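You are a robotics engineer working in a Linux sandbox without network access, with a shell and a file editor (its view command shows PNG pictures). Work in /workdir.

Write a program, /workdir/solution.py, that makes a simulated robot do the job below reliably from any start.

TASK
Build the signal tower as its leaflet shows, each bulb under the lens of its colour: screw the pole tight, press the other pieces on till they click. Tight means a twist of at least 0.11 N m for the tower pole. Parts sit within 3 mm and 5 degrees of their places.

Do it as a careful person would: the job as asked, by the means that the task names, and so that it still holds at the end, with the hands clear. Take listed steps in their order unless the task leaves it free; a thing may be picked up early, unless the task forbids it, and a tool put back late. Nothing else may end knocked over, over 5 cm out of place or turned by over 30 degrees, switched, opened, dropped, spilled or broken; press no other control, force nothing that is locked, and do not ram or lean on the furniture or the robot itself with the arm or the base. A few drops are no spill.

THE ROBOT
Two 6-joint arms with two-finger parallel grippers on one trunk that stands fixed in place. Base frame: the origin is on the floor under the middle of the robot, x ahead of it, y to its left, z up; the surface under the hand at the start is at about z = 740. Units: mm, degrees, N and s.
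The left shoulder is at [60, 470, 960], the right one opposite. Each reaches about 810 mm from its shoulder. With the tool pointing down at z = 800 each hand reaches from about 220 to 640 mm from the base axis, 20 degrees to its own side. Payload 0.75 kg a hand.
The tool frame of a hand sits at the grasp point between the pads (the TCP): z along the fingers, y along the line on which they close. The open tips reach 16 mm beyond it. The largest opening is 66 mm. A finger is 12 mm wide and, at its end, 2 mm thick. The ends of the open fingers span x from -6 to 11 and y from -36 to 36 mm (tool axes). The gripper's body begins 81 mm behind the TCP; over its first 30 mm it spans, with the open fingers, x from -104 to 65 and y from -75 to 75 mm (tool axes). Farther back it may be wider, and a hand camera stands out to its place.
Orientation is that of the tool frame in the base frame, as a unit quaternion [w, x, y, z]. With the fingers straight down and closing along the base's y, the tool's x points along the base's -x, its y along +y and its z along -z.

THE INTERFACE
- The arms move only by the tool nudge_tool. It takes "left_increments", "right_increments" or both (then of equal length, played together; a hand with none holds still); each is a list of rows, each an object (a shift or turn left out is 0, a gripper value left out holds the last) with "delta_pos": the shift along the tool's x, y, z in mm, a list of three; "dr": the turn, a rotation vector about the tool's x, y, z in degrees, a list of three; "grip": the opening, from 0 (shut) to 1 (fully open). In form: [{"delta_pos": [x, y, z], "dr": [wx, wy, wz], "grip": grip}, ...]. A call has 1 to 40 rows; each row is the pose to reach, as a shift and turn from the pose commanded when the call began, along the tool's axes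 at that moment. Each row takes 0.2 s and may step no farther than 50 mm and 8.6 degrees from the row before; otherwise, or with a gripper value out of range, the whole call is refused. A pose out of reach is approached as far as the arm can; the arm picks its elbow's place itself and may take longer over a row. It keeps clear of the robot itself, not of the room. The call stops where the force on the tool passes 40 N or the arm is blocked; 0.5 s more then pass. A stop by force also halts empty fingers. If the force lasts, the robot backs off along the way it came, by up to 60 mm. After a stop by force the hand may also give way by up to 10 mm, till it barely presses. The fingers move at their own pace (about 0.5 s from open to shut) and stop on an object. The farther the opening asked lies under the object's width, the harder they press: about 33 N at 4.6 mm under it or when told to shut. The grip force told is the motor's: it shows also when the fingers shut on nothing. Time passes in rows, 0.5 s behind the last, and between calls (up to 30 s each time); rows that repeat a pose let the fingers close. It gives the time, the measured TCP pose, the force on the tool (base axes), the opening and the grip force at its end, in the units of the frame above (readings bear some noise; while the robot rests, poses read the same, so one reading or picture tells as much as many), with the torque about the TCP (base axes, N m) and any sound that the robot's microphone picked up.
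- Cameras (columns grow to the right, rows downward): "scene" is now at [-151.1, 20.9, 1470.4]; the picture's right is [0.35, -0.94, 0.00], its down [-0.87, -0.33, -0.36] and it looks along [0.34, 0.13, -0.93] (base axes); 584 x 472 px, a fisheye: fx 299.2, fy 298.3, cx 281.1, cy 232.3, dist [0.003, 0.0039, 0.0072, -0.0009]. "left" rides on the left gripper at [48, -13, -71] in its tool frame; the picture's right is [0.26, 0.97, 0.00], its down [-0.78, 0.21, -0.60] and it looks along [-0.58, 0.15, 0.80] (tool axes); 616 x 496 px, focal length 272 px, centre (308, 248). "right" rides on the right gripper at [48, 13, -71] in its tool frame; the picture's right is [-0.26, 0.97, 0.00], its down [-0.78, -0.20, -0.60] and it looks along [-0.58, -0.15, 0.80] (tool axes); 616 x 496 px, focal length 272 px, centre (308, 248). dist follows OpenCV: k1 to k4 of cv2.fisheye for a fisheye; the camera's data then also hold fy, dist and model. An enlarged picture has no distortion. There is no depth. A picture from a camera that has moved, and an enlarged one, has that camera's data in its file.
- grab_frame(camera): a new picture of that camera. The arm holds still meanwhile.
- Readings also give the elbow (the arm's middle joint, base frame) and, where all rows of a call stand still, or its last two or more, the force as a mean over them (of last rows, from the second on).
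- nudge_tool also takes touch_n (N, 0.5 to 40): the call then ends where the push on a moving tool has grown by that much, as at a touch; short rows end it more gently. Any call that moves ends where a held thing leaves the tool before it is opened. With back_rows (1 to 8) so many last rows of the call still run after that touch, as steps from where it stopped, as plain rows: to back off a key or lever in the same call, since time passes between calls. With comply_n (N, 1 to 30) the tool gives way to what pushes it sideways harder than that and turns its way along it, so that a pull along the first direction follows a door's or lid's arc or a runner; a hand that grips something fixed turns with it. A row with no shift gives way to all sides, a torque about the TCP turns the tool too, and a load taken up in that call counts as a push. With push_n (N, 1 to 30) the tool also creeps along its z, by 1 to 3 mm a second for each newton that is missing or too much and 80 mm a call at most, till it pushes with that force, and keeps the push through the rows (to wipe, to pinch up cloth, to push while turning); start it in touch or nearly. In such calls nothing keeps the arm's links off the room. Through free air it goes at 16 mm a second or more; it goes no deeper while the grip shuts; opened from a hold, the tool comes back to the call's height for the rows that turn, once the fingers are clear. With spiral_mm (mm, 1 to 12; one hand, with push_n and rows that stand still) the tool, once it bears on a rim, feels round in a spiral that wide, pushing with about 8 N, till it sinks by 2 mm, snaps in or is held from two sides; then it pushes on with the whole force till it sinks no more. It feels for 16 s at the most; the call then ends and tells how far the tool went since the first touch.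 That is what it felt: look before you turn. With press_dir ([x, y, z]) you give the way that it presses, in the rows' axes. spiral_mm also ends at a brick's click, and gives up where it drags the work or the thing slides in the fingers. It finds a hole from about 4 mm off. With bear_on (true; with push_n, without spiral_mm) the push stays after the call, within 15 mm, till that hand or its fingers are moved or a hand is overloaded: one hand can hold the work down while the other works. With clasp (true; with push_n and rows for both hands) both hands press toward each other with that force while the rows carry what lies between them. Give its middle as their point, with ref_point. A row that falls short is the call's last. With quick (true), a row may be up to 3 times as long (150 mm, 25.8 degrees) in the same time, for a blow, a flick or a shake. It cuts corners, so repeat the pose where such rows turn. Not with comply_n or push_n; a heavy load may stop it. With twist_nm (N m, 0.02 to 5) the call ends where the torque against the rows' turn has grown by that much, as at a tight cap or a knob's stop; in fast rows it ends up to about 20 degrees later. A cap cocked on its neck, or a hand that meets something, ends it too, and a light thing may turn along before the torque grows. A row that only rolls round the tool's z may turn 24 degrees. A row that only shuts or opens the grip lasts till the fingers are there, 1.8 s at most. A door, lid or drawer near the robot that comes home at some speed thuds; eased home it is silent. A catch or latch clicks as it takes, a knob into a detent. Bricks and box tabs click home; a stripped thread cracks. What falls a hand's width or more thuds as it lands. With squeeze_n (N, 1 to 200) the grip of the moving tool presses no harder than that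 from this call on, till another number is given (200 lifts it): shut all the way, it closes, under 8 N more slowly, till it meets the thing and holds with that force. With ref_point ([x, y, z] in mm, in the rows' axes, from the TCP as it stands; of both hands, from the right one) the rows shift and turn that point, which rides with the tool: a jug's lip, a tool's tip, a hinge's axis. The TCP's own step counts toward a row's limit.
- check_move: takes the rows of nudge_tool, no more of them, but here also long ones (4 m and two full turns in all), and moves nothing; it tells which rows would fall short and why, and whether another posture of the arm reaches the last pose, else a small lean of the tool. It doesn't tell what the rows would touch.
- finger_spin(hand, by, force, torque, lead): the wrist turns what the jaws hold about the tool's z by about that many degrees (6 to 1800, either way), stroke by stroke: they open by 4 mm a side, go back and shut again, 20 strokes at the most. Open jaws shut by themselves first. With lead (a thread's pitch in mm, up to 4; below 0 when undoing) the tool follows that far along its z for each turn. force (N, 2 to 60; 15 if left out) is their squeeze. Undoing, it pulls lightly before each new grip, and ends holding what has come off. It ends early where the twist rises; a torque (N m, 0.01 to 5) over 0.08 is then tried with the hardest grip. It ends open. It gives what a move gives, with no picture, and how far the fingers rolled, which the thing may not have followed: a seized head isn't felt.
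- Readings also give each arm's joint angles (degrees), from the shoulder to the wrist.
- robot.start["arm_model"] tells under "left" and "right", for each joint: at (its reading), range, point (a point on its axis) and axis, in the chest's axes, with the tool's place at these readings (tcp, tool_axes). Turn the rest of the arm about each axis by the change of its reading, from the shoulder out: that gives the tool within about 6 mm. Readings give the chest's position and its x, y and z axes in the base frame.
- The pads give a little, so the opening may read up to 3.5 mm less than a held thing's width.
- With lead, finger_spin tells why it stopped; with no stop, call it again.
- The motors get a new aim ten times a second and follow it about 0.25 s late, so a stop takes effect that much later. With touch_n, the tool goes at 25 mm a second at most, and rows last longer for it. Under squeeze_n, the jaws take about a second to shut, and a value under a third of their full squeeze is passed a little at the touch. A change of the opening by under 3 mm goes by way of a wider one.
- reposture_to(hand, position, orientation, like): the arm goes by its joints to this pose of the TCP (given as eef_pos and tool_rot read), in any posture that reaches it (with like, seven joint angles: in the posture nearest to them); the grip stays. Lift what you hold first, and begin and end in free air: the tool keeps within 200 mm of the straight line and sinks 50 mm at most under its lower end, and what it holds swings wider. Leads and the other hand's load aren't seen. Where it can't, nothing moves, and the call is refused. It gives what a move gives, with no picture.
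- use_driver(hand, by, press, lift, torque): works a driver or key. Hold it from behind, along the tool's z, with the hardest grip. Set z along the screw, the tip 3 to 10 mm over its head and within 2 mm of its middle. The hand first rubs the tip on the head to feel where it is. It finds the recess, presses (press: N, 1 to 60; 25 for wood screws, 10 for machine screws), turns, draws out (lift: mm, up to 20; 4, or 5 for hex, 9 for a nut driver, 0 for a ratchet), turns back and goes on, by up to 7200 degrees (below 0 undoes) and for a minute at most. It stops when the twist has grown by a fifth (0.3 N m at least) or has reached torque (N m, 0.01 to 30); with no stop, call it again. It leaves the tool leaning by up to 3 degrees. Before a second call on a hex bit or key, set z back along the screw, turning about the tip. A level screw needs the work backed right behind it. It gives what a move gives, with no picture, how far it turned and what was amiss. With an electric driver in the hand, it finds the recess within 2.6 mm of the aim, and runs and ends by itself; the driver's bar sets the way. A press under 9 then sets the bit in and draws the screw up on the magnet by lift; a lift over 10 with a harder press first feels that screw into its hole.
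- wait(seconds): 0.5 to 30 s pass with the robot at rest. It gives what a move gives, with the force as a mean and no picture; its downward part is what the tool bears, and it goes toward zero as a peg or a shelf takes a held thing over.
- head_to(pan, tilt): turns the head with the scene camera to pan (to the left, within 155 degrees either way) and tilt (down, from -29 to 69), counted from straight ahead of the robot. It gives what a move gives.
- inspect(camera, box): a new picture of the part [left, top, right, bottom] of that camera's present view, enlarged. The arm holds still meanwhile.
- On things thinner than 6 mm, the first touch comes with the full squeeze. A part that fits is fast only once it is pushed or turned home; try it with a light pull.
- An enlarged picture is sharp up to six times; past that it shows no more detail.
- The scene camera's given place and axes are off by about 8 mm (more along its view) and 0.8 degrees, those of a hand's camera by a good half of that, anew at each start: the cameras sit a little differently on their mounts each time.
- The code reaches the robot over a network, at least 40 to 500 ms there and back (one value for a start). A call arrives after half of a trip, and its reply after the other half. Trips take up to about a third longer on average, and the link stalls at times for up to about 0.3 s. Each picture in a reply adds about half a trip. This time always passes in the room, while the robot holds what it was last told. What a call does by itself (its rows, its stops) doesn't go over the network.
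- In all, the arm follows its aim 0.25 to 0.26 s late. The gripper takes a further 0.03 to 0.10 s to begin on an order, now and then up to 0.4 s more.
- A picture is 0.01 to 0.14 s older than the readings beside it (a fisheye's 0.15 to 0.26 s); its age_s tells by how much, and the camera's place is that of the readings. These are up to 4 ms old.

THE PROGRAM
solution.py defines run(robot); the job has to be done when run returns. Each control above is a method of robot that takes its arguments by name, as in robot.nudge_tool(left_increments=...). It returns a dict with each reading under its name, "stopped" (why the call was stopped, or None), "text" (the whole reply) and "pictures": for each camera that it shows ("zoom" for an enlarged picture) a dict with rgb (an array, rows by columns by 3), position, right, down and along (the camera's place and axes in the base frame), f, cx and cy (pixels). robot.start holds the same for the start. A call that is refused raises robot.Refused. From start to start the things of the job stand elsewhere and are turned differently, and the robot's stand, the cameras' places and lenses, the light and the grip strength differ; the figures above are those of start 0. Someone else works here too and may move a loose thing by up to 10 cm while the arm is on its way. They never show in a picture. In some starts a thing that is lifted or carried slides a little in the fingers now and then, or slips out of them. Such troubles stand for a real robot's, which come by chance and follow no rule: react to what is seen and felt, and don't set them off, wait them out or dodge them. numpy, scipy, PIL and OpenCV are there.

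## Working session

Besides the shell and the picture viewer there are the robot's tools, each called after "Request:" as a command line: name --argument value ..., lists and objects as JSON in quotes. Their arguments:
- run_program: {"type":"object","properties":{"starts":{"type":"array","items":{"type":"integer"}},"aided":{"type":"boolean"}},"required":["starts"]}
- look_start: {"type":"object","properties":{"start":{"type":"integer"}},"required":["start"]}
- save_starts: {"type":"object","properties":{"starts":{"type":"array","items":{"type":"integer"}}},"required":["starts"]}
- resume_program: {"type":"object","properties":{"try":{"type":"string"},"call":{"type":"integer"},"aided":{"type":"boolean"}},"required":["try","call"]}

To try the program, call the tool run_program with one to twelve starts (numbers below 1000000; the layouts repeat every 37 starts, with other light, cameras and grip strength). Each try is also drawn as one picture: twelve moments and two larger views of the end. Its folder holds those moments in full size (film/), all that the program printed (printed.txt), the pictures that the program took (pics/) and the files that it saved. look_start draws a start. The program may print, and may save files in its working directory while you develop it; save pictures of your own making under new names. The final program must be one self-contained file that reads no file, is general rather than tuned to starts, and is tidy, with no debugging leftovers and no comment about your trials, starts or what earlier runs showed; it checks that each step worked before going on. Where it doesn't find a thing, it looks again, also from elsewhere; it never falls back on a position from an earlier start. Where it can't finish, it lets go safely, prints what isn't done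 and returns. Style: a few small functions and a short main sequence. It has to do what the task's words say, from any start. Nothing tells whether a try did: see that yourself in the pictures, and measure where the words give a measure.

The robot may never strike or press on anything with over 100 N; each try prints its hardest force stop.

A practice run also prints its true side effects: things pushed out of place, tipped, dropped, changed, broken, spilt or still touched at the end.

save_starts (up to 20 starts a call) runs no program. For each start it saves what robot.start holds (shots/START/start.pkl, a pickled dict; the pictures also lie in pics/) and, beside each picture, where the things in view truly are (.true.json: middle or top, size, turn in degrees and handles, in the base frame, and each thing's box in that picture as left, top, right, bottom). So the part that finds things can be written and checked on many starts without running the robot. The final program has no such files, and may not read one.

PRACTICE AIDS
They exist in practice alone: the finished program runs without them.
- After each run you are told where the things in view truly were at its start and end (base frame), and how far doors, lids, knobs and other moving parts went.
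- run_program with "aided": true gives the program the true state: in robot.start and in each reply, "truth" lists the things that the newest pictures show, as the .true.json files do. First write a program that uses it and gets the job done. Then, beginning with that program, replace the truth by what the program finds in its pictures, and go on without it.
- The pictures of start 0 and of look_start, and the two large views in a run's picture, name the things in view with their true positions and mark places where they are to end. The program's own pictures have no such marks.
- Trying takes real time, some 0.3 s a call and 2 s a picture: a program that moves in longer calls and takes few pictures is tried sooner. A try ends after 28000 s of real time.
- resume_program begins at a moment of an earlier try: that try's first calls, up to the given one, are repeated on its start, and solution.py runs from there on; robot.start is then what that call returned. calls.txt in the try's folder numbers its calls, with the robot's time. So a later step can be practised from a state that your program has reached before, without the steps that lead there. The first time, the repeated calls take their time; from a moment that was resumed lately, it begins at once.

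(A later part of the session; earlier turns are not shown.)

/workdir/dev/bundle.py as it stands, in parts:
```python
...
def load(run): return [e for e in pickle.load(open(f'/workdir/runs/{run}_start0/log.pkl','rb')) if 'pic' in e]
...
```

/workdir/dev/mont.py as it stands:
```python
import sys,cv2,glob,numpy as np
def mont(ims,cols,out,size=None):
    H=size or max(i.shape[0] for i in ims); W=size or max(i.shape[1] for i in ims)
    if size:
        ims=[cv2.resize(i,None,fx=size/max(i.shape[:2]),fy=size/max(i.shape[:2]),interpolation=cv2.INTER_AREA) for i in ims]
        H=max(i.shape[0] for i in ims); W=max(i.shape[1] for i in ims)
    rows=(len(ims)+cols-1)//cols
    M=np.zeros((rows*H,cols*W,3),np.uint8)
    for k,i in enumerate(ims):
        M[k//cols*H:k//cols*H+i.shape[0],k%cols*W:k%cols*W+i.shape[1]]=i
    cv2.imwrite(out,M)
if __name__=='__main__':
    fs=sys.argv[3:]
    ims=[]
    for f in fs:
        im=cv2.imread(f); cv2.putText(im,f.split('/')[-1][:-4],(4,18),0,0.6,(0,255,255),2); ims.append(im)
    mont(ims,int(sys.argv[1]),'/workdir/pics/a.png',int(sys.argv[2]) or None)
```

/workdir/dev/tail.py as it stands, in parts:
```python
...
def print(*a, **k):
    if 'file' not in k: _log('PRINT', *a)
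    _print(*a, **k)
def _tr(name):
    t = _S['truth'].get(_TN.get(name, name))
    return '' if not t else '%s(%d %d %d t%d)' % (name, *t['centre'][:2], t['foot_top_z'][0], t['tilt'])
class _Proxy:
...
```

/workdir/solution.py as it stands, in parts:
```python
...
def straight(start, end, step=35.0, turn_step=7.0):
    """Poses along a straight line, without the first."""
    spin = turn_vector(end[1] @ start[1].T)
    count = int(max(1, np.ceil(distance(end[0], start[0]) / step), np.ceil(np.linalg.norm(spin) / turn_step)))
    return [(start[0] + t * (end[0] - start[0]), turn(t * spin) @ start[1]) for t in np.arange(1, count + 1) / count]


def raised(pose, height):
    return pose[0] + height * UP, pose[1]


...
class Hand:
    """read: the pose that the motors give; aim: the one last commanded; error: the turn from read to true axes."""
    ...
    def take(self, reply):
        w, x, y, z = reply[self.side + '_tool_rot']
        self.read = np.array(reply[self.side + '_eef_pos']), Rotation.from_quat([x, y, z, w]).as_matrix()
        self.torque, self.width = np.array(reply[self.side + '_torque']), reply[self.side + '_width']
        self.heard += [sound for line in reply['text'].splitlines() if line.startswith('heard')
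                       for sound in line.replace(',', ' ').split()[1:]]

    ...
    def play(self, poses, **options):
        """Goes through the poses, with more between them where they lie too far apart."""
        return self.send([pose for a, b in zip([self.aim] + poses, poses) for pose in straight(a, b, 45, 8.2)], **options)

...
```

```bash
cd /workdir; cat > dev/t1.py <<'E'
import pickle,numpy as np
np.set_printoptions(suppress=True,precision=2,linewidth=220)
for n in (0,2):
    out=pickle.load(open(f'runs/022_start{n}/out.pkl','rb'))
    m=np.mean([o[4] for o in out if o[0]=='A'],0)
    for tag in ('A','slow','nolat','fast'):
        R=[o for o in out if o[0]==tag]
        print(n,tag,' | '.join(' '.join('%.1f,%.1f,%.1f'%tuple(o[4]-m) for o in R[i:i+3]) for i in range(0,15,3)))
    print('lags',*[ (o[2]-o[3]) for o in out if o[0]=='A' and o[1]==0],sep='\n  ')
    for j in range(5):
        R=[o for o in out if o[0]=='j%d'%j]
        print(' j',j,'cmd ',np.array([o[2][j] for o in R])-R[-1][2][j]); print('      read',np.array([o[3][j] for o in R])-R[-1][2][j])
E
python dev/t1.py
```

```text
0 A -0.3,0.7,-0.6 -0.2,0.7,-0.9 -0.2,0.6,-1.1 | -0.4,0.0,-0.5 -0.4,0.0,-0.8 -0.5,-0.1,-1.0 | 0.1,-0.1,-0.1 -0.1,-0.1,-0.4 -0.2,-0.2,-0.7 | 0.7,-0.2,1.1 0.6,-0.2,0.7 0.4,-0.3,0.3 | 0.4,-0.3,1.4 0.3,-0.4,1.0 0.1,-0.4,0.9
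0 slow 0.5,1.6,0.6 0.5,1.5,0.3 0.4,1.4,0.1 | -0.0,-0.3,-0.1 -0.1,-0.2,-0.3 -0.2,-0.2,-0.5 | -0.0,-0.3,-2.5 -0.1,-0.2,-2.5 -0.0,-0.1,-2.6 | 0.3,1.9,0.3 0.3,1.8,0.1 0.2,1.8,-0.2 | 0.9,-0.1,-1.0 0.7,-0.1,-1.2 0.7,-0.1,-1.4
0 nolat -0.1,-0.4,-0.5 -0.2,-0.6,-0.8 -0.1,-0.7,-1.1 | 0.9,0.5,0.4 0.8,0.4,0.1 0.7,0.4,-0.1 | 1.5,1.6,3.0 1.4,1.5,2.6 1.3,1.1,1.3 | 0.8,0.4,-0.4 0.7,0.3,-0.7 0.7,0.2,-0.9 | 0.4,1.1,0.0 0.3,1.0,-0.3 0.1,0.7,-0.9
0 fast 1.2,-0.5,1.5 1.1,-0.5,0.2 1.1,-0.6,-0.2 | 1.6,-0.9,1.8 1.2,-1.3,0.8 1.1,-1.4,0.4 | 0.5,0.0,1.4 -0.1,-0.1,0.2 -0.2,-0.1,-0.2 | 1.0,0.7,2.9 0.5,0.6,1.8 0.4,0.6,1.5 | 1.4,-1.1,0.5 1.2,-1.0,0.2 1.1,-1.1,0.0
lags
  [ 0.03  0.29  0.42 -0.   -0.35  0.11]
  [-0.02  0.53 -0.01  0.27 -0.   -0.15]
  [ 0.02  0.56 -0.01  0.3   0.06 -0.03]
  [ 0.12  0.61  0.14  0.15 -0.09  0.14]
  [ 0.12  0.62  0.2   0.11 -0.25  0.05]
 j 0 cmd  [-0.1 -0.2 -0.3 -0.4 -0.5 -0.6 -0.7 -0.8 -0.7 -0.6 -0.5 -0.4 -0.3 -0.2 -0.1  0. ]
      read [-0.09 -0.11 -0.2  -0.27 -0.44 -0.45 -0.55 -0.66 -0.72 -0.7  -0.66 -0.5  -0.41 -0.31 -0.16 -0.08]
 j 1 cmd  [-0.3 -0.6 -0.9 -1.2 -1.5 -1.8 -2.1 -2.4 -2.7 -3.  -2.7 -2.4 -2.1 -1.8 -1.5 -1.2 -0.9 -0.6 -0.3  0. ]
      read [-0.18 -0.17 -0.18 -0.12 -0.14 -0.2  -0.12 -0.4  -0.48 -0.89 -0.9  -0.93 -1.02 -0.92 -0.93 -0.95 -0.94 -0.95 -0.78 -0.26]
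 j 2 cmd  [-0.2 -0.4 -0.6 -0.8 -1.  -1.2 -1.4 -1.6 -1.8 -2.  -1.8 -1.6 -1.4 -1.2 -1.  -0.8 -0.6 -0.4 -0.2  0. ]
      read [-0.28 -0.32 -0.21 -0.46 -0.9  -1.24 -1.46 -1.61 -1.75 -2.05 -2.13 -2.04 -2.11 -1.57 -1.2  -0.84 -0.49 -0.28 -0.02 -0.09]
 j 3 cmd  [-0.2 -0.4 -0.6 -0.8 -1.  -1.2 -1.4 -1.6 -1.4 -1.2 -1.  -0.8 -0.6 -0.4 -0.2  0. ]
      read [-0.17 -0.17 -0.94 -0.87 -0.87 -1.21 -1.28 -1.82 -1.82 -1.66 -1.38 -1.1  -0.8  -0.8  -0.52 -0.21]
 j 4 cmd  [-0.2 -0.4 -0.6 -0.8 -1.  -1.2 -1.4 -1.6 -1.4 -1.2 -1.  -0.8 -0.6 -0.4 -0.2  0. ]
      read [ 0.17 -0.2  -0.19 -0.27 -0.42 -0.49 -0.68 -0.8  -0.75 -0.83 -1.25 -1.16 -1.09 -0.53 -0.55 -0.57]
2 A 0.3,0.5,0.7 0.1,0.4,0.3 0.1,0.3,-0.4 | -0.0,0.3,0.8 -0.2,0.2,0.4 -0.7,0.3,0.2 | 0.1,-0.4,0.9 -0.1,-0.5,0.6 -0.4,-0.4,-0.0 | -0.2,0.3,-0.2 -0.3,0.3,-0.5 -0.4,0.3,-0.7 | 0.9,-0.3,-0.2 0.8,-0.4,-0.5 0.4,-0.6,-0.8
2 slow -0.1,-0.3,1.6 -0.3,-0.4,1.2 -0.4,-0.6,0.7 | 0.1,-0.0,-0.5 0.1,-0.0,-0.7 -0.0,-0.0,-0.8 | 0.5,-0.4,1.2 0.3,-0.4,0.9 0.1,-0.5,0.6 | -0.1,0.8,1.6 -0.2,0.7,1.3 -0.2,0.7,1.0 | 0.5,0.2,1.7 0.4,0.1,1.3 -0.0,0.1,1.1
2 nolat 0.3,1.2,1.6 0.2,1.1,1.2 -0.3,0.9,1.0 | -1.0,-0.1,-0.2 -1.1,-0.2,-0.5 -1.2,-0.2,-0.7 | -0.4,0.9,2.6 -0.5,0.8,2.3 -0.9,1.0,2.3 | -0.3,1.0,1.3 -0.4,0.9,1.0 -0.4,0.7,0.4 | -0.6,1.3,1.4 -0.6,1.1,1.0 -0.7,1.0,0.7
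2 fast 1.2,-0.3,2.0 0.7,0.1,0.8 0.5,0.1,0.4 | -0.0,0.5,1.6 -0.5,-0.0,-0.0 -0.6,-0.1,-0.3 | -0.1,0.3,1.5 -0.6,-0.3,0.1 -0.7,-0.4,-0.3 | 0.1,0.4,2.2 -0.2,0.3,1.2 -0.3,0.2,0.8 | 1.3,1.3,2.9 1.0,1.3,2.2 0.4,0.7,0.8
lags
  [ 0.16  0.45  0.5  -0.13 -0.28  0.09]
  [ 0.13  0.59  0.27 -0.08 -0.09  0.14]
  [ 0.18  0.6   0.3  -0.05 -0.29  0.28]
  [ 0.13  0.49  0.27 -0.11 -0.1  -0.01]
  [ 0.27  0.46  0.31 -0.17 -0.1   0.21]
 j 0 cmd  [-0.1 -0.2 -0.3 -0.4 -0.5 -0.6 -0.7 -0.8 -0.7 -0.6 -0.5 -0.4 -0.3 -0.2 -0.1  0. ]
      read [-0.09 -0.09 -0.2  -0.26 -0.32 -0.39 -0.44 -0.56 -0.57 -0.57 -0.56 -0.45 -0.37 -0.33 -0.22 -0.21]
 j 1 cmd  [-0.3 -0.6 -0.9 -1.2 -1.5 -1.8 -2.1 -2.4 -2.7 -3.  -2.7 -2.4 -2.1 -1.8 -1.5 -1.2 -0.9 -0.6 -0.3  0. ]
      read [-0.21 -0.15 -0.22 -0.24 -0.21 -0.22 -0.22 -0.34 -0.96 -1.17 -1.33 -1.33 -1.38 -1.38 -1.37 -1.32 -1.37 -1.21 -1.08 -0.31]
 j 2 cmd  [-0.2 -0.4 -0.6 -0.8 -1.  -1.2 -1.4 -1.6 -1.8 -2.  -1.8 -1.6 -1.4 -1.2 -1.  -0.8 -0.6 -0.4 -0.2  0. ]
      read [-0.22 -0.22 -0.42 -0.65 -0.77 -1.   -1.17 -1.21 -1.55 -1.69 -1.78 -1.6  -1.48 -1.39 -1.14 -1.07 -0.53 -0.26  0.   -0.13]
 j 3 cmd  [-0.2 -0.4 -0.6 -0.8 -1.  -1.2 -1.4 -1.6 -1.4 -1.2 -1.  -0.8 -0.6 -0.4 -0.2  0. ]
      read [ 0.06  0.06 -0.47 -0.47 -0.85 -0.85 -1.44 -1.38 -1.38 -1.38 -1.38 -0.53 -0.54 -0.54 -0.54 -0.12]
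 j 4 cmd  [-0.2 -0.4 -0.6 -0.8 -1.  -1.2 -1.4 -1.6 -1.4 -1.2 -1.  -0.8 -0.6 -0.4 -0.2  0. ]
      read [-0.2  -0.32 -0.29 -0.58 -0.69 -0.82 -0.78 -1.   -1.08 -1.17 -1.31 -1.11 -1.16 -0.34 -0.32 -0.31]
```

```bash
cd /workdir; python -c "
import json;print(json.load(open('runs/021_start0/pics/008_zoom.json')))" | cut -c1-700; ls runs/021_start0/pics | head -20 | tr '\n' ' '; cat > dev/res.py <<'E'


np.set_printoptions(suppress=True, precision=1, linewidth=250)
def bare_hand(robot, side):
    h = Hand.__new__(Hand); h.robot, h.side, h.heard = robot, side, []
    h.shoulder = np.array([60, 470 if side == 'left' else -470, 960.]); h.take(robot.start); h.aim = h.read; h.error = np.eye(3); h.load = None
    return h
def tell(robot, tag, h, cam='scene'):
    T = robot.grab_frame(camera=cam).get('truth') or []
    print(tag, h.read[0], 'w', h.width, h.heard, *['%s %d %d %d t%d |' % (t['name'].replace('tower ', ''), *t['centre'][:2], t['foot_top_z'][0], t['tilt']) for t in T if t['foot_top_z'][0] > 745 and 'leaflet' not in t['name']])
    h.heard.clear()
E
cat > dev/x1.py <<'E'
def run(robot):
    h = bare_hand(robot, 'right'); tell(robot, 'start', h)
    for k in range(9):
        h.play(straight(h.aim, raised(h.aim, 6), 3, 1)); tell(robot, 'up%d' % (6 * k + 6), h)
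    for k in range(9):
        h.play(straight(h.aim, raised(h.aim, -6), 3, 1)); tell(robot, 'dn%d' % (48 - 6 * k), h)
E
cat dev/src/*.py dev/res.py dev/x1.py > solution.py
```

```text
000_left.json 000_left.png 000_right.json 000_right.png 000_scene.json 000_scene.png 005_zoom.json 005_zoom.png 006_zoom.json 006_zoom.png 007_zoom.json 007_zoom.png 010_zoom.json 010_zoom.png 012_zoom.json 012_zoom.png 015_zoom.json 015_zoom.png 017_zoom.json 017_zoom.png Traceback (most recent call last):
  File "<string>", line 2, in <module>
    import json;print(json.load(open('runs/021_start0/pics/008_zoom.json')))
                                ~~~~^^^^^^^^^^^^^^^^^^^^^^^^^^^^^^^^^^^^^^
FileNotFoundError: [Errno 2] No such file or directory: 'runs/021_start0/pics/008_zoom.json'
```

Request:
resume_program --try "021_start0" --call 376 --aided true

```text
start 0: the program ran to its end; ended at 753 s after 37 calls; force stops 0; side effects: tower amber lamp is still touched; picture: runs/023_start0/film.png
truly, at the start (base frame, mm): foot collar middle [464.0, -174.0, 747.0], turned -175.0 degrees; tower pole middle [478.0, -255.0, 772.0], turned 47.0 degrees; terminal housing middle [476.0, 74.0, 765.0], turned -47.0 degrees; green bulb middle [308.0, -198.0, 754.0], turned -117.0 degrees; green lens middle [299.0, 83.0, 767.0], turned -170.0 degrees; amber bulb middle [359.0, 260.0, 754.0], turned -138.0 degrees; amber lens middle [279.0, -32.0, 767.0], turned 15.0 degrees; red bulb middle [381.0, 139.0, 754.0], turned -112.0 degrees; red lens middle [289.0, -313.0, 767.0], turned 15.0 degrees; tower buzzer middle [433.0, -333.0, 756.0], turned 148.0 degrees; top cover middle [296.0, 224.0, 748.0], turned -97.0 degrees; tower foot middle [430.0, -75.0, 758.0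], turned -90.0 degrees; clamp plate middle [680.0, 355.0, 744.0], turned 0.0 degrees; signal tower leaflet middle [690.0, -135.0, 873.0], turned -91.0 degrees
truly, at the end (base frame, mm): foot collar middle [388.0, -21.0, 761.0], turned -99.0 degrees; tower pole middle [391.0, -19.0, 796.0], turned 41.0 degrees; terminal housing middle [392.0, -18.0, 840.0], turned -63.0 degrees; green lens middle [393.0, -16.0, 878.0], turned 180.0 degrees; amber bulb middle [395.0, -14.0, 910.0], turned 173.0 degrees; amber lens middle [279.0, -32.0, 767.0], turned 15.0 degrees; red bulb middle [381.0, 139.0, 754.0], turned -112.0 degrees; red lens middle [289.0, -313.0, 767.0], turned 15.0 degrees; tower buzzer middle [433.0, -333.0, 756.0], turned 148.0 degrees; top cover middle [296.0, 224.0, 748.0], turned -97.0 degrees; tower foot middle [391.0, -20.0, 758.0], turned -107.0 degrees; signal tower leaflet middle [690.0, -135.0, 873.0], turned -91.0 degrees
n lens 390 -20 849 t1 | amber bulb 390 -21 896 t1 |
up30 [391.6 -31.5 945.1] w 0.0 [] foot collar 388 -21 754 t0 | pole 391 -20 764 t0 | terminal housing 391 -20 813 t2 | green lens 390 -21 849 t2 | amber bulb 389 -23 896 t2 |
up36 [391.2 -31.7 946.8] w 0.0 [] foot collar 388 -21 754 t0 | pole 391 -20 764 t0 | terminal housing 391 -20 814 t0 | green lens 391 -20 850 t0 | amber bulb 391 -20 896 t0 |
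up42 [391.6 -31.6 952. ] w 0.0 [] foot collar 388 -21 754 t0 | pole 391 -20 764 t0 | terminal housing 391 -20 814 t0 | green lens 391 -20 850 t0 | amber bulb 391 -20 896 t0 |
up48 [391.9 -31.5 955.8] w 0.0 [] foot collar 388 -21 754 t0 | pole 391 -20 764 t0 | terminal housing 391 -20 814 t0 | green lens 391 -20 850 t0 | amber bulb 391 -20 896 t0 |
up54 [392.3 -31.1 962. ] w 0.0 [] foot collar 388 -21 754 t0 | pole 391 -20 764 t0 | terminal housing 391 -20 814 t0 | green lens 391 -20 850 t0 | amber bulb 391 -20 896 t0 |
dn48 [393.3 -30.3 961.5] w 0.0 [] foot collar 388 -21 754 t0 | pole 391 -20 764 t0 | terminal housing 391 -20 814 t0 | green lens 391 -20 850 t0 | amber bulb 391 -20 896 t0 |
dn42 [393.2 -30.4 956.2] w 0.0 [] foot collar 388 -21 754 t0 | pole 391 -20 764 t0 | terminal housing 391 -20 814 t0 | green lens 391 -20 850 t0 | amber bulb 391 -20 896 t0 |
dn36 [392.6 -31.  949.8] w 0.0 [] foot collar 388 -21 754 t0 | pole 391 -20 764 t0 | terminal housing 391 -20 814 t0 | green lens 391 -20 850 t0 | amber bulb 391 -20 896 t0 |
dn30 [392.6 -31.4 944.1] w 0.0 [] foot collar 388 -21 754 t0 | pole 391 -19 764 t0 | terminal housing 391 -19 814 t0 | green lens 391 -19 850 t0 | amber bulb 391 -19 896 t0 |
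dn24 [393.7 -29.6 943.9] w 0.0 [] foot collar 388 -21 754 t0 | pole 391 -19 764 t0 | terminal housing 391 -19 813 t1 | green lens 392 -18 849 t1 | amber bulb 392 -18 896 t1 |
dn18 [394.  -29.7 943.7] w 0.0 [] foot collar 388 -21 754 t0 | pole 391 -19 764 t0 | terminal housing 392 -19 813 t1 | green lens 392 -18 849 t1 | amber bulb 393 -17 896 t1 |
dn12 [395.  -28.9 943.9] w 0.0 [] foot collar 388 -21 754 t0 | pole 391 -19 764 t0 | terminal housing 392 -19 813 t2 | green lens 393 -17 849 t2 | amber bulb 393 -16 896 t2 |
dn6 [395.7 -28.  943.7] w 0.0 [] foot collar 388 -21 754 t0 | pole 391 -19 764 t0 | terminal housing 392 -18 812 t3 | green lens 393 -17 848 t3 | amber bulb 394 -15 895 t3 |
dn0 [396.7 -27.2 943.9] w 0.0 [] foot collar 388 -21 754 t0 | pole 391 -19 764 t0 | terminal housing 392 -18 812 t4 | green lens 393 -16 848 t4 | amber bulb 395 -14 895 t4 |
```

```bash
cd /workdir; grep -l pop runs/*/printed.txt; grep -h -B6 -A8 pop runs/01[0-8]*/printed.txt | cut -c1-330 | head -60; python dev/mont.py 3 600 runs/021_start0/fit0374.jpg runs/021_start0/fit0382.jpg runs/021_start0/fit0385.jpg runs/021_start0/fit0343.jpg runs/021_start0/fit0221.jpg runs/021_start0/fit0144.jpg
```

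```text
runs/018_start0/printed.txt
over lens [391.0, -14.0, 859.0, 919.0] tilt 4 yaw -168.0|
over left t 340.9 p [390.  -13.6 889.1] err [-0.7  5.  -0.9] [ 0.9 -0.1  0.2] F [-6.1  8.8  0.4] T [ 0.16  0.07 -0.01] w 49.0 32.8 q [55.9 42.1 59.3 -0.6 65.3  1.2] 
p3 left t 346.7 p [390.8 -14.5 882.7] err [1.4 2.2 6.8] [-0.2 -0.9  0.1] F [1.  0.5 2. ] T [0.12 0.11 0.02] w 49.0 33.1 q [55.9 42.4 60.  -0.7 63.8  1.2] 
p3 lens [392.0, -15.0, 853.0, 912.0] tilt 4 yaw -168.0|
p7 left t 348.1 p [390.9 -13.6 879.7] err [ 3.4  0.4 11.2] [-1.  -1.6  0. ] F [ 2.3 -2.4  4.5] T [-0.1  -0.17  0.01] w 49.0 33.2 q [55.9 42.6 60.4 -0.8 63.5  1.2] 
p7 lens [392.0, -14.0, 850.0, 909.0] tilt 3 yaw -168.0|
p12 left t 349.6 p [390.7 -12.7 877.5] err [ 5.5 -2.  18.3] [-1.9 -2.1 -0. ] F [ 5.3 -6.7 11.4] T [-0.23 -0.19  0.  ] w 49.0 32.5 q [55.8 42.7 60.5 -0.8 63.6  1.1] ['heard: snap, pop']
p12 lens [391.0, -13.0, 849.0, 905.0] tilt 1 yaw -168.0|
open left t 352.7 p [390.5 -12.8 877.6] err [-0.2 -0.1 -3.9] [ 0.3 -0.3 -0.1] F [ 5.7 -6.8  1.7] T [0.24 0.18 0.03] w 65.8 0.1 q [56.  42.6 60.6 -1.1 63.5  1.2] 
done lens [391.0, -13.0, 850.0, 905.0] tilt 0 yaw -168.0| collar [391.0, -13.0, 754.0, 769.0] tilt 0 yaw -159.0| foot [391.0, -14.0, 740.0, 776.0] tilt 0 yaw -80.0|
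sight 0.63 [0.2 0.2 0.6 0.1 0.2] [391.1 -12.9 734.9] [-0.6  0.5  0. ] foot [391.0, -14.0, 740.0, 776.0] tilt 0 yaw -80.0|
amber bulb 0 score 0.59 E [-0.3 -0.4  0. ] base [361.7 258.9 734.1] pad off [ 1.5 -0.  28.5]
amber bulb 1 score 0.53 E [-0.5 -0.1  0. ] base [357.7 259.5 740.3] pad off [ 6.3 -0.1  7.5]
amber bulb 2 score 0.52 E [-0.3  0.3  0. ] base [357.  259.7 740.8] pad off [0.7 0.4 0.5]
shut left t 381.5 p [356.5 259.4 763.5] err [2.6 0.1 5.8] [-0.3 -0.7  0.1] F [ 3.2 -1.5  5.1] T [0.02 0.04 0.03] w 16.2 33.1 q [ 35.6  21.9 127.2  -1.3  18.7   1.5] 
```

View /workdir/pics/a.png

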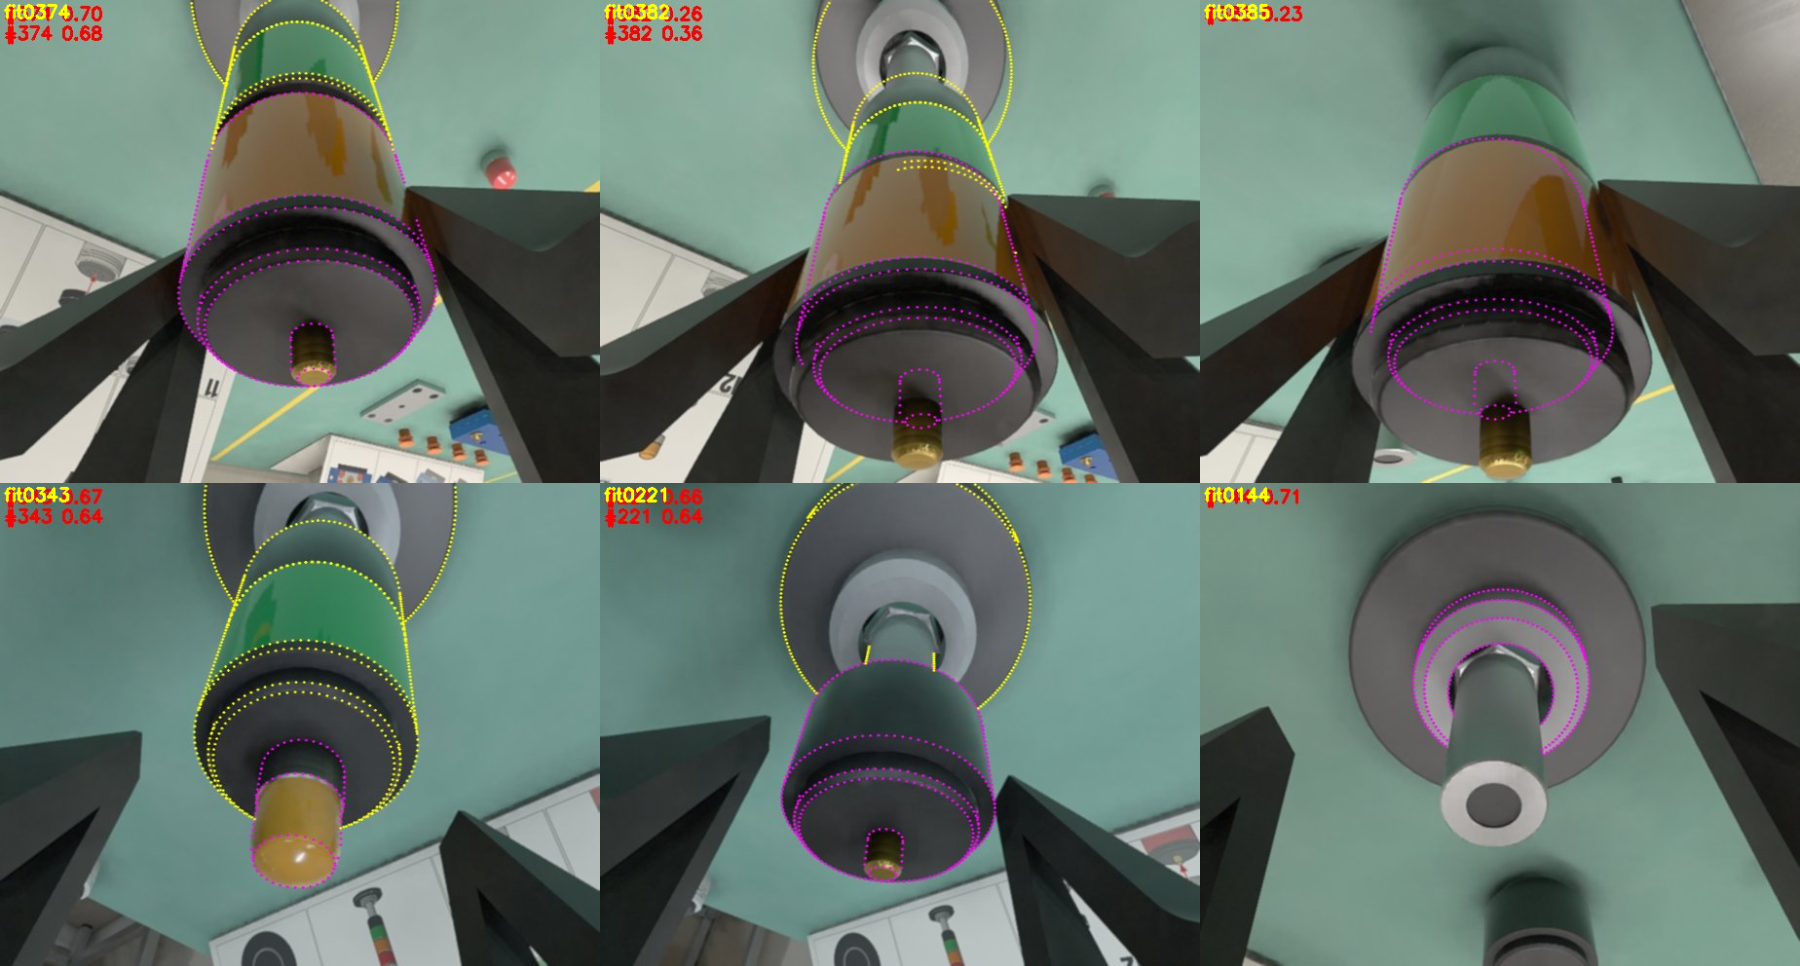

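```bash
cd /workdir; python - <<'E'
import pickle,glob
for f in sorted(glob.glob('runs/01[0-8]*/log.pkl')):
    L=pickle.load(open(f,'rb')); last=''
    for e in L:
        if e['tag']!='move': last=e['tag']
        elif 'heard' in e['text']: print(f[5:8],last,[l for l in e['text'].splitlines() if l.startswith(('t:','heard'))],e['p'],e['f'])
E
grep -e "^p[0-9]* [a-z]* \[" -e heard runs/018_start0/printed.txt | sed 's/ err .*F / F /; s/ T \[.*q \[[^]]*\]//' | cut -c1-140; cat runs/021_start0/pics/010_zoom.json | tr -d ' \n' | cut -c1-600
```

```text
016 p20 ['t: 244.7', 'heard: snap'] [391.3 -13.1 837.3] [-1.  -0.1 16.9]
018 p12 ['t: 299.5', 'heard: snap'] [392.8 -21.  877.5] [ 1.5  2.3 19.6]
018 p7 ['t: 349.6', 'heard: snap, pop'] [390.7 -12.7 877.5] [ 5.3 -6.7 11.4]
018 over ['t: 399.6', 'heard: snap'] [389.1 -11.8 919.6] [ 2.6 -4.1  2. ]
018 over ['t: 444.3', 'heard: snap'] [390.7 -23.  921.6] [3.3 3.3 5.9]
018 p26 ['t: 500.3', 'heard: thud'] [382.   -4.9 956.8] [ 5.9 -9.9  3.4]
018 over ['t: 545.4', 'heard: snap'] [393.  -20.3 960.8] [ 5.1  5.6 14.2]
018 over ['t: 594.2', 'heard: snap'] [391.9 -23.  994.1] [ 8.9 12.2  3.7]
p3 bulb [395.0, -10.0, 860.0, 893.0] tilt 15 yaw -116.0|
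p7 bulb [393.0, -11.0, 855.0, 888.0] tilt 17 yaw -117.0|
p12 bulb [393.0, -11.0, 855.0, 888.0] tilt 17 yaw -117.0|
p18 right t 299.5 p [392.8 -21.  877.5] F [ 1.5  2.3 19.6] ['heard: snap']
p18 bulb [391.0, -13.0, 856.0, 885.0] tilt 2 yaw -120.0|
p3 lens [392.0, -15.0, 853.0, 912.0] tilt 4 yaw -168.0|
p7 lens [392.0, -14.0, 850.0, 909.0] tilt 3 yaw -168.0|
p12 left t 349.6 p [390.7 -12.7 877.5] F [ 5.3 -6.7 11.4] ['heard: snap, pop']
p12 lens [391.0, -13.0, 849.0, 905.0] tilt 1 yaw -168.0|
p3 left t 399.6 p [389.1 -11.8 919.6] F [ 2.6 -4.1  2. ] ['heard: snap']
p3 bulb [390.0, -13.0, 897.0, 925.0] tilt 1 yaw -159.0|
p3 right t 444.3 p [390.7 -23.  921.6] F [3.3 3.3 5.9] ['heard: snap']
p3 lens [390.0, -14.0, 890.0, 945.0] tilt 0 yaw 4.0|
p3 bulb [388.0, -14.0, 944.0, 973.0] tilt 2 yaw -122.0|
p7 bulb [388.0, -13.0, 944.0, 973.0] tilt 2 yaw -122.0|
p12 bulb [386.0, -11.0, 943.0, 973.0] tilt 6 yaw -124.0|
p18 bulb [383.0, -8.0, 936.0, 972.0] tilt 31 yaw -130.0|
p26 bulb [381.0, -4.0, 934.0, 969.0] tilt 45 yaw -133.0|
open left t 500.3 p [382.   -4.9 956.8] F [ 5.9 -9.9  3.4] ['heard: thud']
p3 right t 545.4 p [393.  -20.3 960.8] F [ 5.1  5.6 14.2] ['heard: snap']
p3 lens [393.0, -13.0, 929.0, 986.0] tilt 1 yaw 31.0|
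p3 right t 594.2 p [391.9 -23.  994.1] F [ 8.9 12.2  3.7] ['heard: snap']
p3 buzzer [391.0, -16.0, 970.0, 1003.0] tilt 1 yaw 178.0|
{"position":[362.0,-135.6,873.6],"right":[-0.5339,0.8386,0.1072],"down":[0.4662,0.1863,0.8649],"along":[0.7053,0.5117,-0.4905],"f":300.1,"cx":339.4,"cy":273.3,"age_s":0.108}
```

```bash
cd /workdir; grep -e "collar" runs/021_start2/log.txt | grep -v found | cut -c1-170 | head -20; grep -e "roll l" -e "grip l" runs/021_start2/log.txt | cut -c1-150 | sed -n 4,34p
```

```text
#25 t47 c10 MOUNT  collar
#25 t47 c10 PICK  left collar R
#27 t51 c11    fit collar sc 0.72 moved [-1.   3.  -0.9] tilt 0.5 base [344.5 199.3 739.1] collar(344 198 740 t0)
#30 t56 c11    fit collar sc 0.64 moved [-0.3 -0.5 -0.2] tilt 0.2 base [344.4 199.5 739. ] collar(344 198 740 t0)
#32 t59 c12    fit collar sc 0.66 moved [-0.1 -0.1  0.2] tilt 0.1 base [344.1 199.6 739.1] collar(344 198 740 t0)
#36 t64 c13    fit collar sc 0.64 moved [0.5 0.3 0.5] tilt 0.9 base [339.6 205.5 769.2] collar(339 204 770 t1)
#38 t68 c13    fit collar sc 0.67 moved [-0.1  0.  -0. ] tilt 0.2 base [417.   37.9 803. ] collar(417 35 803 t0)
#41 t73 c14    fit collar sc 0.70 moved [-0.  0.  0.] tilt 0.1 base [415.3  38.2 773.4] collar(415 36 774 t0)
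#46 t83 c15    fit collar sc 0.70 moved [ 0. -0. -0.] tilt 0.0 base [414.5  36.8 764.4] collar(414 35 765 t0)
#51 t93 c16    fit collar sc 0.70 moved [-0.  0. -0.] tilt 0.1 base [416.2  37.3 766.1] collar(416 35 767 t0)
#56 t103 c17    fit collar sc 0.71 moved [0. 0. 0.] tilt 0.0 base [414.8  37.8 763.6] collar(415 36 764 t0)
#61 t113 c18    fit collar sc 0.69 moved [-0.1 -0.   0. ] tilt 0.1 base [416.2  36.3 768. ] collar(416 34 769 t0)
#71 t133 c19 PRESS_HOME left [415.6  37.2 738.8] -> True collar(416 34 769 t0) foot(415 35 740 t0)
#74 t136 c19    fit collar sc 0.72 moved [-1.2  2.7  0.5] tilt 0.4 base [414.4  39.9 753.3] collar(414 38 754 t0)
#74 t136 c20 SEAT_MISS  left collar -> [-1.2  2.6  0.5] collar(414 38 754 t0) foot(415 36 740 t0)
#153 t295 c29    fit collar sc 0.65 moved [-1.4  2.9  1.3] tilt 0.1 base [412.8  41.1 754.2] collar(412 39 754 t0)
#73 t136 c19    grip l 1.0 w 65.9 gf 0.0 read [414.9  39.3 770.5]
#83 t151 c21    grip l 0 w 23.7 gf 32.8 read [507.3 283.7 791.8]
#103 t186 c25    grip l 1.0 w 65.5 gf 0.0 read [415.5  37.6 822.9]
#108 t196 c26    roll l -135 -> -135 lag -0.6 read [415.3  39.4 819.5] F [ 3.8 -4.3  1.6] T [0.23, 0.14, 0.0]
#109 t198 c26    grip l 0 w 23.5 gf 25.6 read [415.8  39.5 819.4]
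#111 t205 c26    roll l 270 -> 135 lag 0.9 read [412.8  37.1 817.2] F [-6.7  7.1  9.3] T [-0.46, -0.19, 0.05]
#113 t208 c26    grip l 0.65 w 42.8 gf 0.1 read [412.9  36.7 817.1]
#114 t212 c26    roll l -270 -> -135 lag -0.8 read [415.   38.7 814. ] F [ 3.1 -3.1  1.5] T [0.31, 0.22, -0.02]
#115 t213 c26    grip l 0 w 24.0 gf 25.5 read [415.2  39.2 814.7]
#117 t220 c26    roll l 270 -> 135 lag 0.5 read [412.9  37.2 812.1] F [ 0.9 -3.5 13.2] T [-0.28, -0.18, 0.05]
#119 t224 c26    grip l 0.65 w 42.6 gf 0.1 read [413.   37.3 812.3]
#120 t227 c26    roll l -270 -> -135 lag -0.6 read [414.8  38.9 810. ] F [-9.6 12.8  1.1] T [-0.28, -0.14, -0.03]
#121 t229 c26    grip l 0 w 23.6 gf 26.1 read [415.   38.8 810. ]
#123 t236 c26    roll l 270 -> 135 lag 0.6 read [413.3  37.2 807. ] F [ 3.4 -5.8 13.2] T [-0.22, -0.26, 0.04]
#125 t240 c26    grip l 0.65 w 42.6 gf 0.0 read [413.3  37.3 807.2]
#126 t243 c26    roll l -270 -> -135 lag -0.8 read [414.7  38.9 804.9] F [-3.1  3.9  1.3] T [0.11, 0.03, 0.0]
#127 t244 c26    grip l 0 w 23.5 gf 25.6 read [414.7  38.7 804.8]
#129 t250 c26    roll l 270 -> 135 lag 0.7 read [412.9  37.3 802. ] F [ 2.5 -5.1 13. ] T [-0.19, -0.26, 0.0]
#131 t254 c26    grip l 0.65 w 42.5 gf 0.1 read [413.   37.4 802.1]
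#132 t258 c26    roll l -270 -> -135 lag -0.5 read [415.3  38.8 800.2] F [-3.7  4.9  1.1] T [-0.11, -0.05, -0.03]
#133 t259 c26    grip l 0 w 23.6 gf 25.2 read [414.4  38.9 800.5]
#135 t265 c26    roll l 270 -> 135 lag 0.6 read [413.   37.5 798.1] F [ 1.7 -4.3 14.4] T [-0.2, -0.24, 0.05]
#137 t269 c26    grip l 0.65 w 42.7 gf 0.0 read [413.   37.7 798.2]
#138 t272 c26    roll l -270 -> -135 lag -0.9 read [414.6  39.3 794.7] F [-1.1  0.2  1.4] T [0.04, 0.0, 0.01]
#139 t274 c26    grip l 0 w 23.8 gf 24.8 read [414.5  39.4 794.7]
#141 t279 c26    roll l 270 -> -12 lag 0.0 read [415.   36.8 793.9] F [ 7.2 -8.1  3.2] T [0.25, 0.18, -0.17]
#143 t283 c26    roll l 22 -> 10 lag 2.3 read [414.2  37.7 793.7] F [  7.8 -11.8  12.8] T [0.08, -0.04, 0.26]
#145 t287 c26    grip l 0.65 w 43.0 gf 0.2 read [413.6  38.2 793.1]
#146 t289 c26    grip l 1 w 65.9 gf 0.0 read [413.6  38.  792.9]
#147 t290 c26    roll l -10 -> -0 lag 0.3 read [414.   38.8 793.1] F [-2.5  1.8  1.4] T [-0.01, 0.1, 0.02]
#165 t317 c30    grip l 1.0 w 65.4 gf 0.0 read [416.5  34.9 785.6]
```

```bash
cd /workdir; ls; ls dev dev/src; wc -l dev/src/*; cat dev/build.sh; cat dev/src/a_head.py dev/src/b_shapes.py
```

```text
__pycache__
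dev
pics
runs
shots
solution.py
start0
dev:
act0.py
act1.py
base.py
build.sh
bundle.py
bundle2.py
c1.py
c2.py
c3.py
col.py
det.py
e1.py
e2.py
e3.py
e4.py
e5.py
e6.py
e7.py
e8.py
hov.py
lib0.py
load.py
m0.py
mont.py
obs.pkl
plansim.py
res.py
src
survey_exp.py
t1.py
tags.py
tail.py
vis0.py
x1.py

dev/src:
a_head.py
b_shapes.py
c_arm.py
d_view.py
e_find.py
f_hand.py
g_plan.py
h_bench.py
i_skills.py
j_site.py
k_mount.py
z_main.py
   58 dev/src/a_head.py
  109 dev/src/b_shapes.py
   70 dev/src/c_arm.py
  138 dev/src/d_view.py
  100 dev/src/e_find.py
  161 dev/src/f_hand.py
  120 dev/src/g_plan.py
   96 dev/src/h_bench.py
  132 dev/src/i_skills.py
   80 dev/src/j_site.py
  159 dev/src/k_mount.py
   45 dev/src/z_main.py
 1268 total
#!/bin/bash
cd /workdir; cat dev/src/*.py > solution.py
[ "$1" = final ] || cat dev/tail.py >> solution.py
python -m py_compile solution.py && wc -l solution.py; python -m pyflakes solution.py 2>/dev/null | head
"""Builds the signal tower of the leaflet with both arms.

The head camera finds the parts. The hand cameras then fit each part's outline to the picture, since the
arms' own readings are some millimetres and degrees off. Units: mm, degrees, N; poses are (position, axes).
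"""
from collections import namedtuple
from functools import cache

import cv2
import numpy as np
from scipy.spatial import ConvexHull
from scipy.spatial.transform import Rotation

UP = np.array([0.0, 0.0, 1.0])
TABLE_Z = 740.0


class Trouble(Exception):
    """A step did not work."""


# ---------------------------------------------------------------- geometry

def unit(v):
    return v / np.maximum(np.linalg.norm(v, axis=-1, keepdims=True), 1e-9)


def distance(a, b):
    return np.linalg.norm(np.subtract(a, b), axis=-1)


def turn(vector):
    return Rotation.from_rotvec(vector, degrees=True).as_matrix()


def turn_vector(axes):
    return Rotation.from_matrix(axes).as_rotvec(degrees=True)


def align(a, b):
    """The smallest rotation that takes direction a to direction b."""
    normal = np.cross(a, b)
    return turn(unit(normal) * np.degrees(np.arctan2(np.linalg.norm(normal), a @ b)))


def angle_between(a, b):
    return np.degrees(np.arccos(np.clip(a @ b, -1, 1)))


def on_table(point):
    return np.array([point[0], point[1], TABLE_Z])


def tool_axes(heading, lean):
    """Fingers pointing down, their tips swung by lean toward the heading."""
    return turn(heading * UP) @ turn([0, -lean, 0]) @ np.diag([-1.0, 1.0, -1.0])


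# ---------------------------------------------------------------- the parts

RAY_STEPS = np.geomspace(0.7, 330, 60, dtype=np.float32)


class Shape:
    """A body of revolution: its straight walls, the circles that show as edges, and its radius by height."""

    def __init__(self, profile, rings, bore=0.0):
        profile = np.array(profile, float)
        self.walls = [(*a, *b) for a, b in zip(profile, profile[1:]) if b[1] - a[1] > 1.5]
        self.rings, self.bore, self.height = list(rings), bore, profile[-1, 1]
        self.radii = np.interp(np.arange(0.05, self.height, 0.1), profile[:, 1], profile[:, 0])

    @property
    def radius(self):
        return self.radii.max()

    def plus(self, other, seat, edges=True):
        """This shape with another one set on its axis, the seat above its base."""
        both = Shape([(0, 0), (0, max(self.height, seat + other.height))], self.rings)
        both.walls = list(self.walls)
        for radii, start in ((self.radii, 0), (other.radii, round(seat * 10))):
            both.radii[start:start + len(radii)] = np.maximum(both.radii[start:start + len(radii)], radii)
        if edges:
            both.walls += [(r0, z0 + seat, r1, z1 + seat) for r0, z0, r1, z1 in other.walls]
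            both.rings += [(r, z + seat) for r, z in other.rings]
        return both

    def hides(self, base, axis, points, eye):
        """Which points the body hides from the eye."""
        start, way = np.float32(points - base), np.float32(unit(eye - points))
        z = (start @ np.float32(axis))[:, None] + (way @ np.float32(axis))[:, None] * RAY_STEPS
        square = (start ** 2).sum(1)[:, None] + (2 * (start * way).sum(1)[:, None] + RAY_STEPS) * RAY_STEPS - z ** 2
        outer = self.radii.take((z * 10).astype(int), mode='clip') - 0.12
        return ((z > 0.1) & (z < self.height - 0.1) & (square < outer ** 2) & (square > 1.02 * self.bore ** 2 - 1)).any(1)

    def cover(self, base, axis=UP):
        return lambda points, eye: self.hides(base, axis, points, eye)

    def outline(self, base, axis, eye, spacing=1.2):
        """Points on the edges that the eye sees, and the edges' directions there."""
        near, side = across(axis, eye - base)
        eye_z, eye_r = (eye - base) @ axis, (eye - base) @ near
        points, tangents = [], []
        for r, z in self.rings:
            t = np.linspace(0, 2 * np.pi, max(8, int(2 * np.pi * r / spacing)), endpoint=False)[:, None]
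            points.append(base + z * axis + r * (np.cos(t) * near + np.sin(t) * side))
            tangents.append(np.cos(t) * side - np.sin(t) * near)
        for r0, z0, r1, z1 in self.walls:
            c = (r0 + (r1 - r0) / (z1 - z0) * (eye_z - z0)) / eye_r
            count = max(1, int((z1 - z0) / spacing))
            for sign in (1, -1) if abs(c) < 1 else ():
                out = c * near + sign * np.sqrt(1 - c * c) * side
                run = (z1 - z0) * axis + (r1 - r0) * out
                points.append(base + z0 * axis + r0 * out + (np.arange(count)[:, None] + 0.5) / count * run)
                tangents.append(np.tile(unit(run), (count, 1)))
        points, tangents = np.vstack(points), np.vstack(tangents)
        seen = ~self.hides(base, axis, points, eye)
        return points[seen], tangents[seen]


def across(axis, toward):
    """Two directions square to the axis, the first as near to the given one as can be."""
    near = unit(toward - axis * (toward @ axis))
    return near, np.cross(axis, near)


SPIGOT = Shape([(21, 0), (21, 4.8), (19.7, 6)], [(21, 4.8), (19.7, 6)])
PIN = Shape([(4, 0), (4, 8), (3, 9)], [(4, 0), (3, 9)])
STUD = Shape([(6, 0), (6, 11), (5, 12)], [(5, 12)])
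HEXAGON = Shape([(14, 0), (14, 10)], [])
FOOT = Shape([(50, 0), (50, 13), (49, 14)], [(50, 0), (49.4, 13.7)]).plus(HEXAGON, 14, False).plus(STUD, 24)
COLLAR = Shape([(28, 0), (28, 11), (24, 15)], [(28, 0), (28, 11), (24, 15), (16.5, 15)], bore=16.5)
POLE = Shape([(12.5, 0), (12.5, 63.5), (12, 64)], [(12.5, 0), (12.3, 63.7), (6.35, 64)])
HOUSING = Shape([(17, 0), (25, 8), (25, 36)], [(17, 0), (25, 8), (25, 36)]).plus(SPIGOT, 36).plus(PIN, 42)
BULB = Shape([(9, 0), (9, 10), (8.5, 10.5), (8.5, 21), (7.5, 25), (0, 28)], [(9, 0), (8.8, 10.2), (7.5, 25)])
LENS = Shape([(25, 0), (25, 40)], [(25, 0), (25, 37), (25, 40)]).plus(SPIGOT, 40).plus(PIN, 46)
BUZZER = Shape([(25, 0), (25, 26)], [(25, z) for z in (0, 11, 21, 26)] + [(21, 26)]).plus(SPIGOT, 26)
COVER = Shape([(25, 0), (25, 12), (15, 14.7), (0, 16)], [(25, 0), (25, 12)])

# seat: height of its base in the finished tower; entry: how far above the seat it first meets the part below;
# hold: height on it where the pads grip; width: across the pads; paint: its colours, each at a radius and height
Part = namedtuple('Part', 'name shape seat entry hold width paint')


def tier(colour, seat):
    return [Part(f'{colour} bulb', BULB, seat + 6, 9, 19, 17, [(colour, 8, 17), (colour, 4, 26)]),
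            Part(f'{colour} lens', LENS, seat, 6, 27, 50, [(colour, 24, 15), (colour, 24, 30), ('matt', 14, 46)])]


PARTS = [Part('foot', FOOT, 0, 0, 30, 27, [('matt', 44, 14), ('matt', 34, 14)]),
         Part('collar', COLLAR, 14, 10, 15, 56, [('light', 20, 15), ('light', 25, 14)]),
         Part('pole', POLE, 24, 12, 48, 25, [('light', 9.5, 64), ('matt', 2, 63), ('mirror', 11, 35)]),
         Part('housing', HOUSING, 74, 14, 24, 50, [('gloss', 24, 12), ('gloss', 24, 30), ('matt', 14, 42)]),
         *tier('green', 110), *tier('amber', 150), *tier('red', 190),
         Part('buzzer', BUZZER, 230, 6, 19, 50, [('light', 24, 25), ('light', 24, 6), ('matt', 14, 32)]),
         Part('cover', COVER, 256, 6, 14, 50, [('gloss', 24, 6), ('matt', 20, 13), ('matt', 6, 15)])]


@cache
def tower_shape(count):
    """The tower with its first parts in place. The collar has play, so its edges don't count."""
    tower = FOOT
    for part in PARTS[1:count]:
        tower = tower.plus(part.shape, part.seat, edges=part.shape is not COLLAR)
    return tower
```

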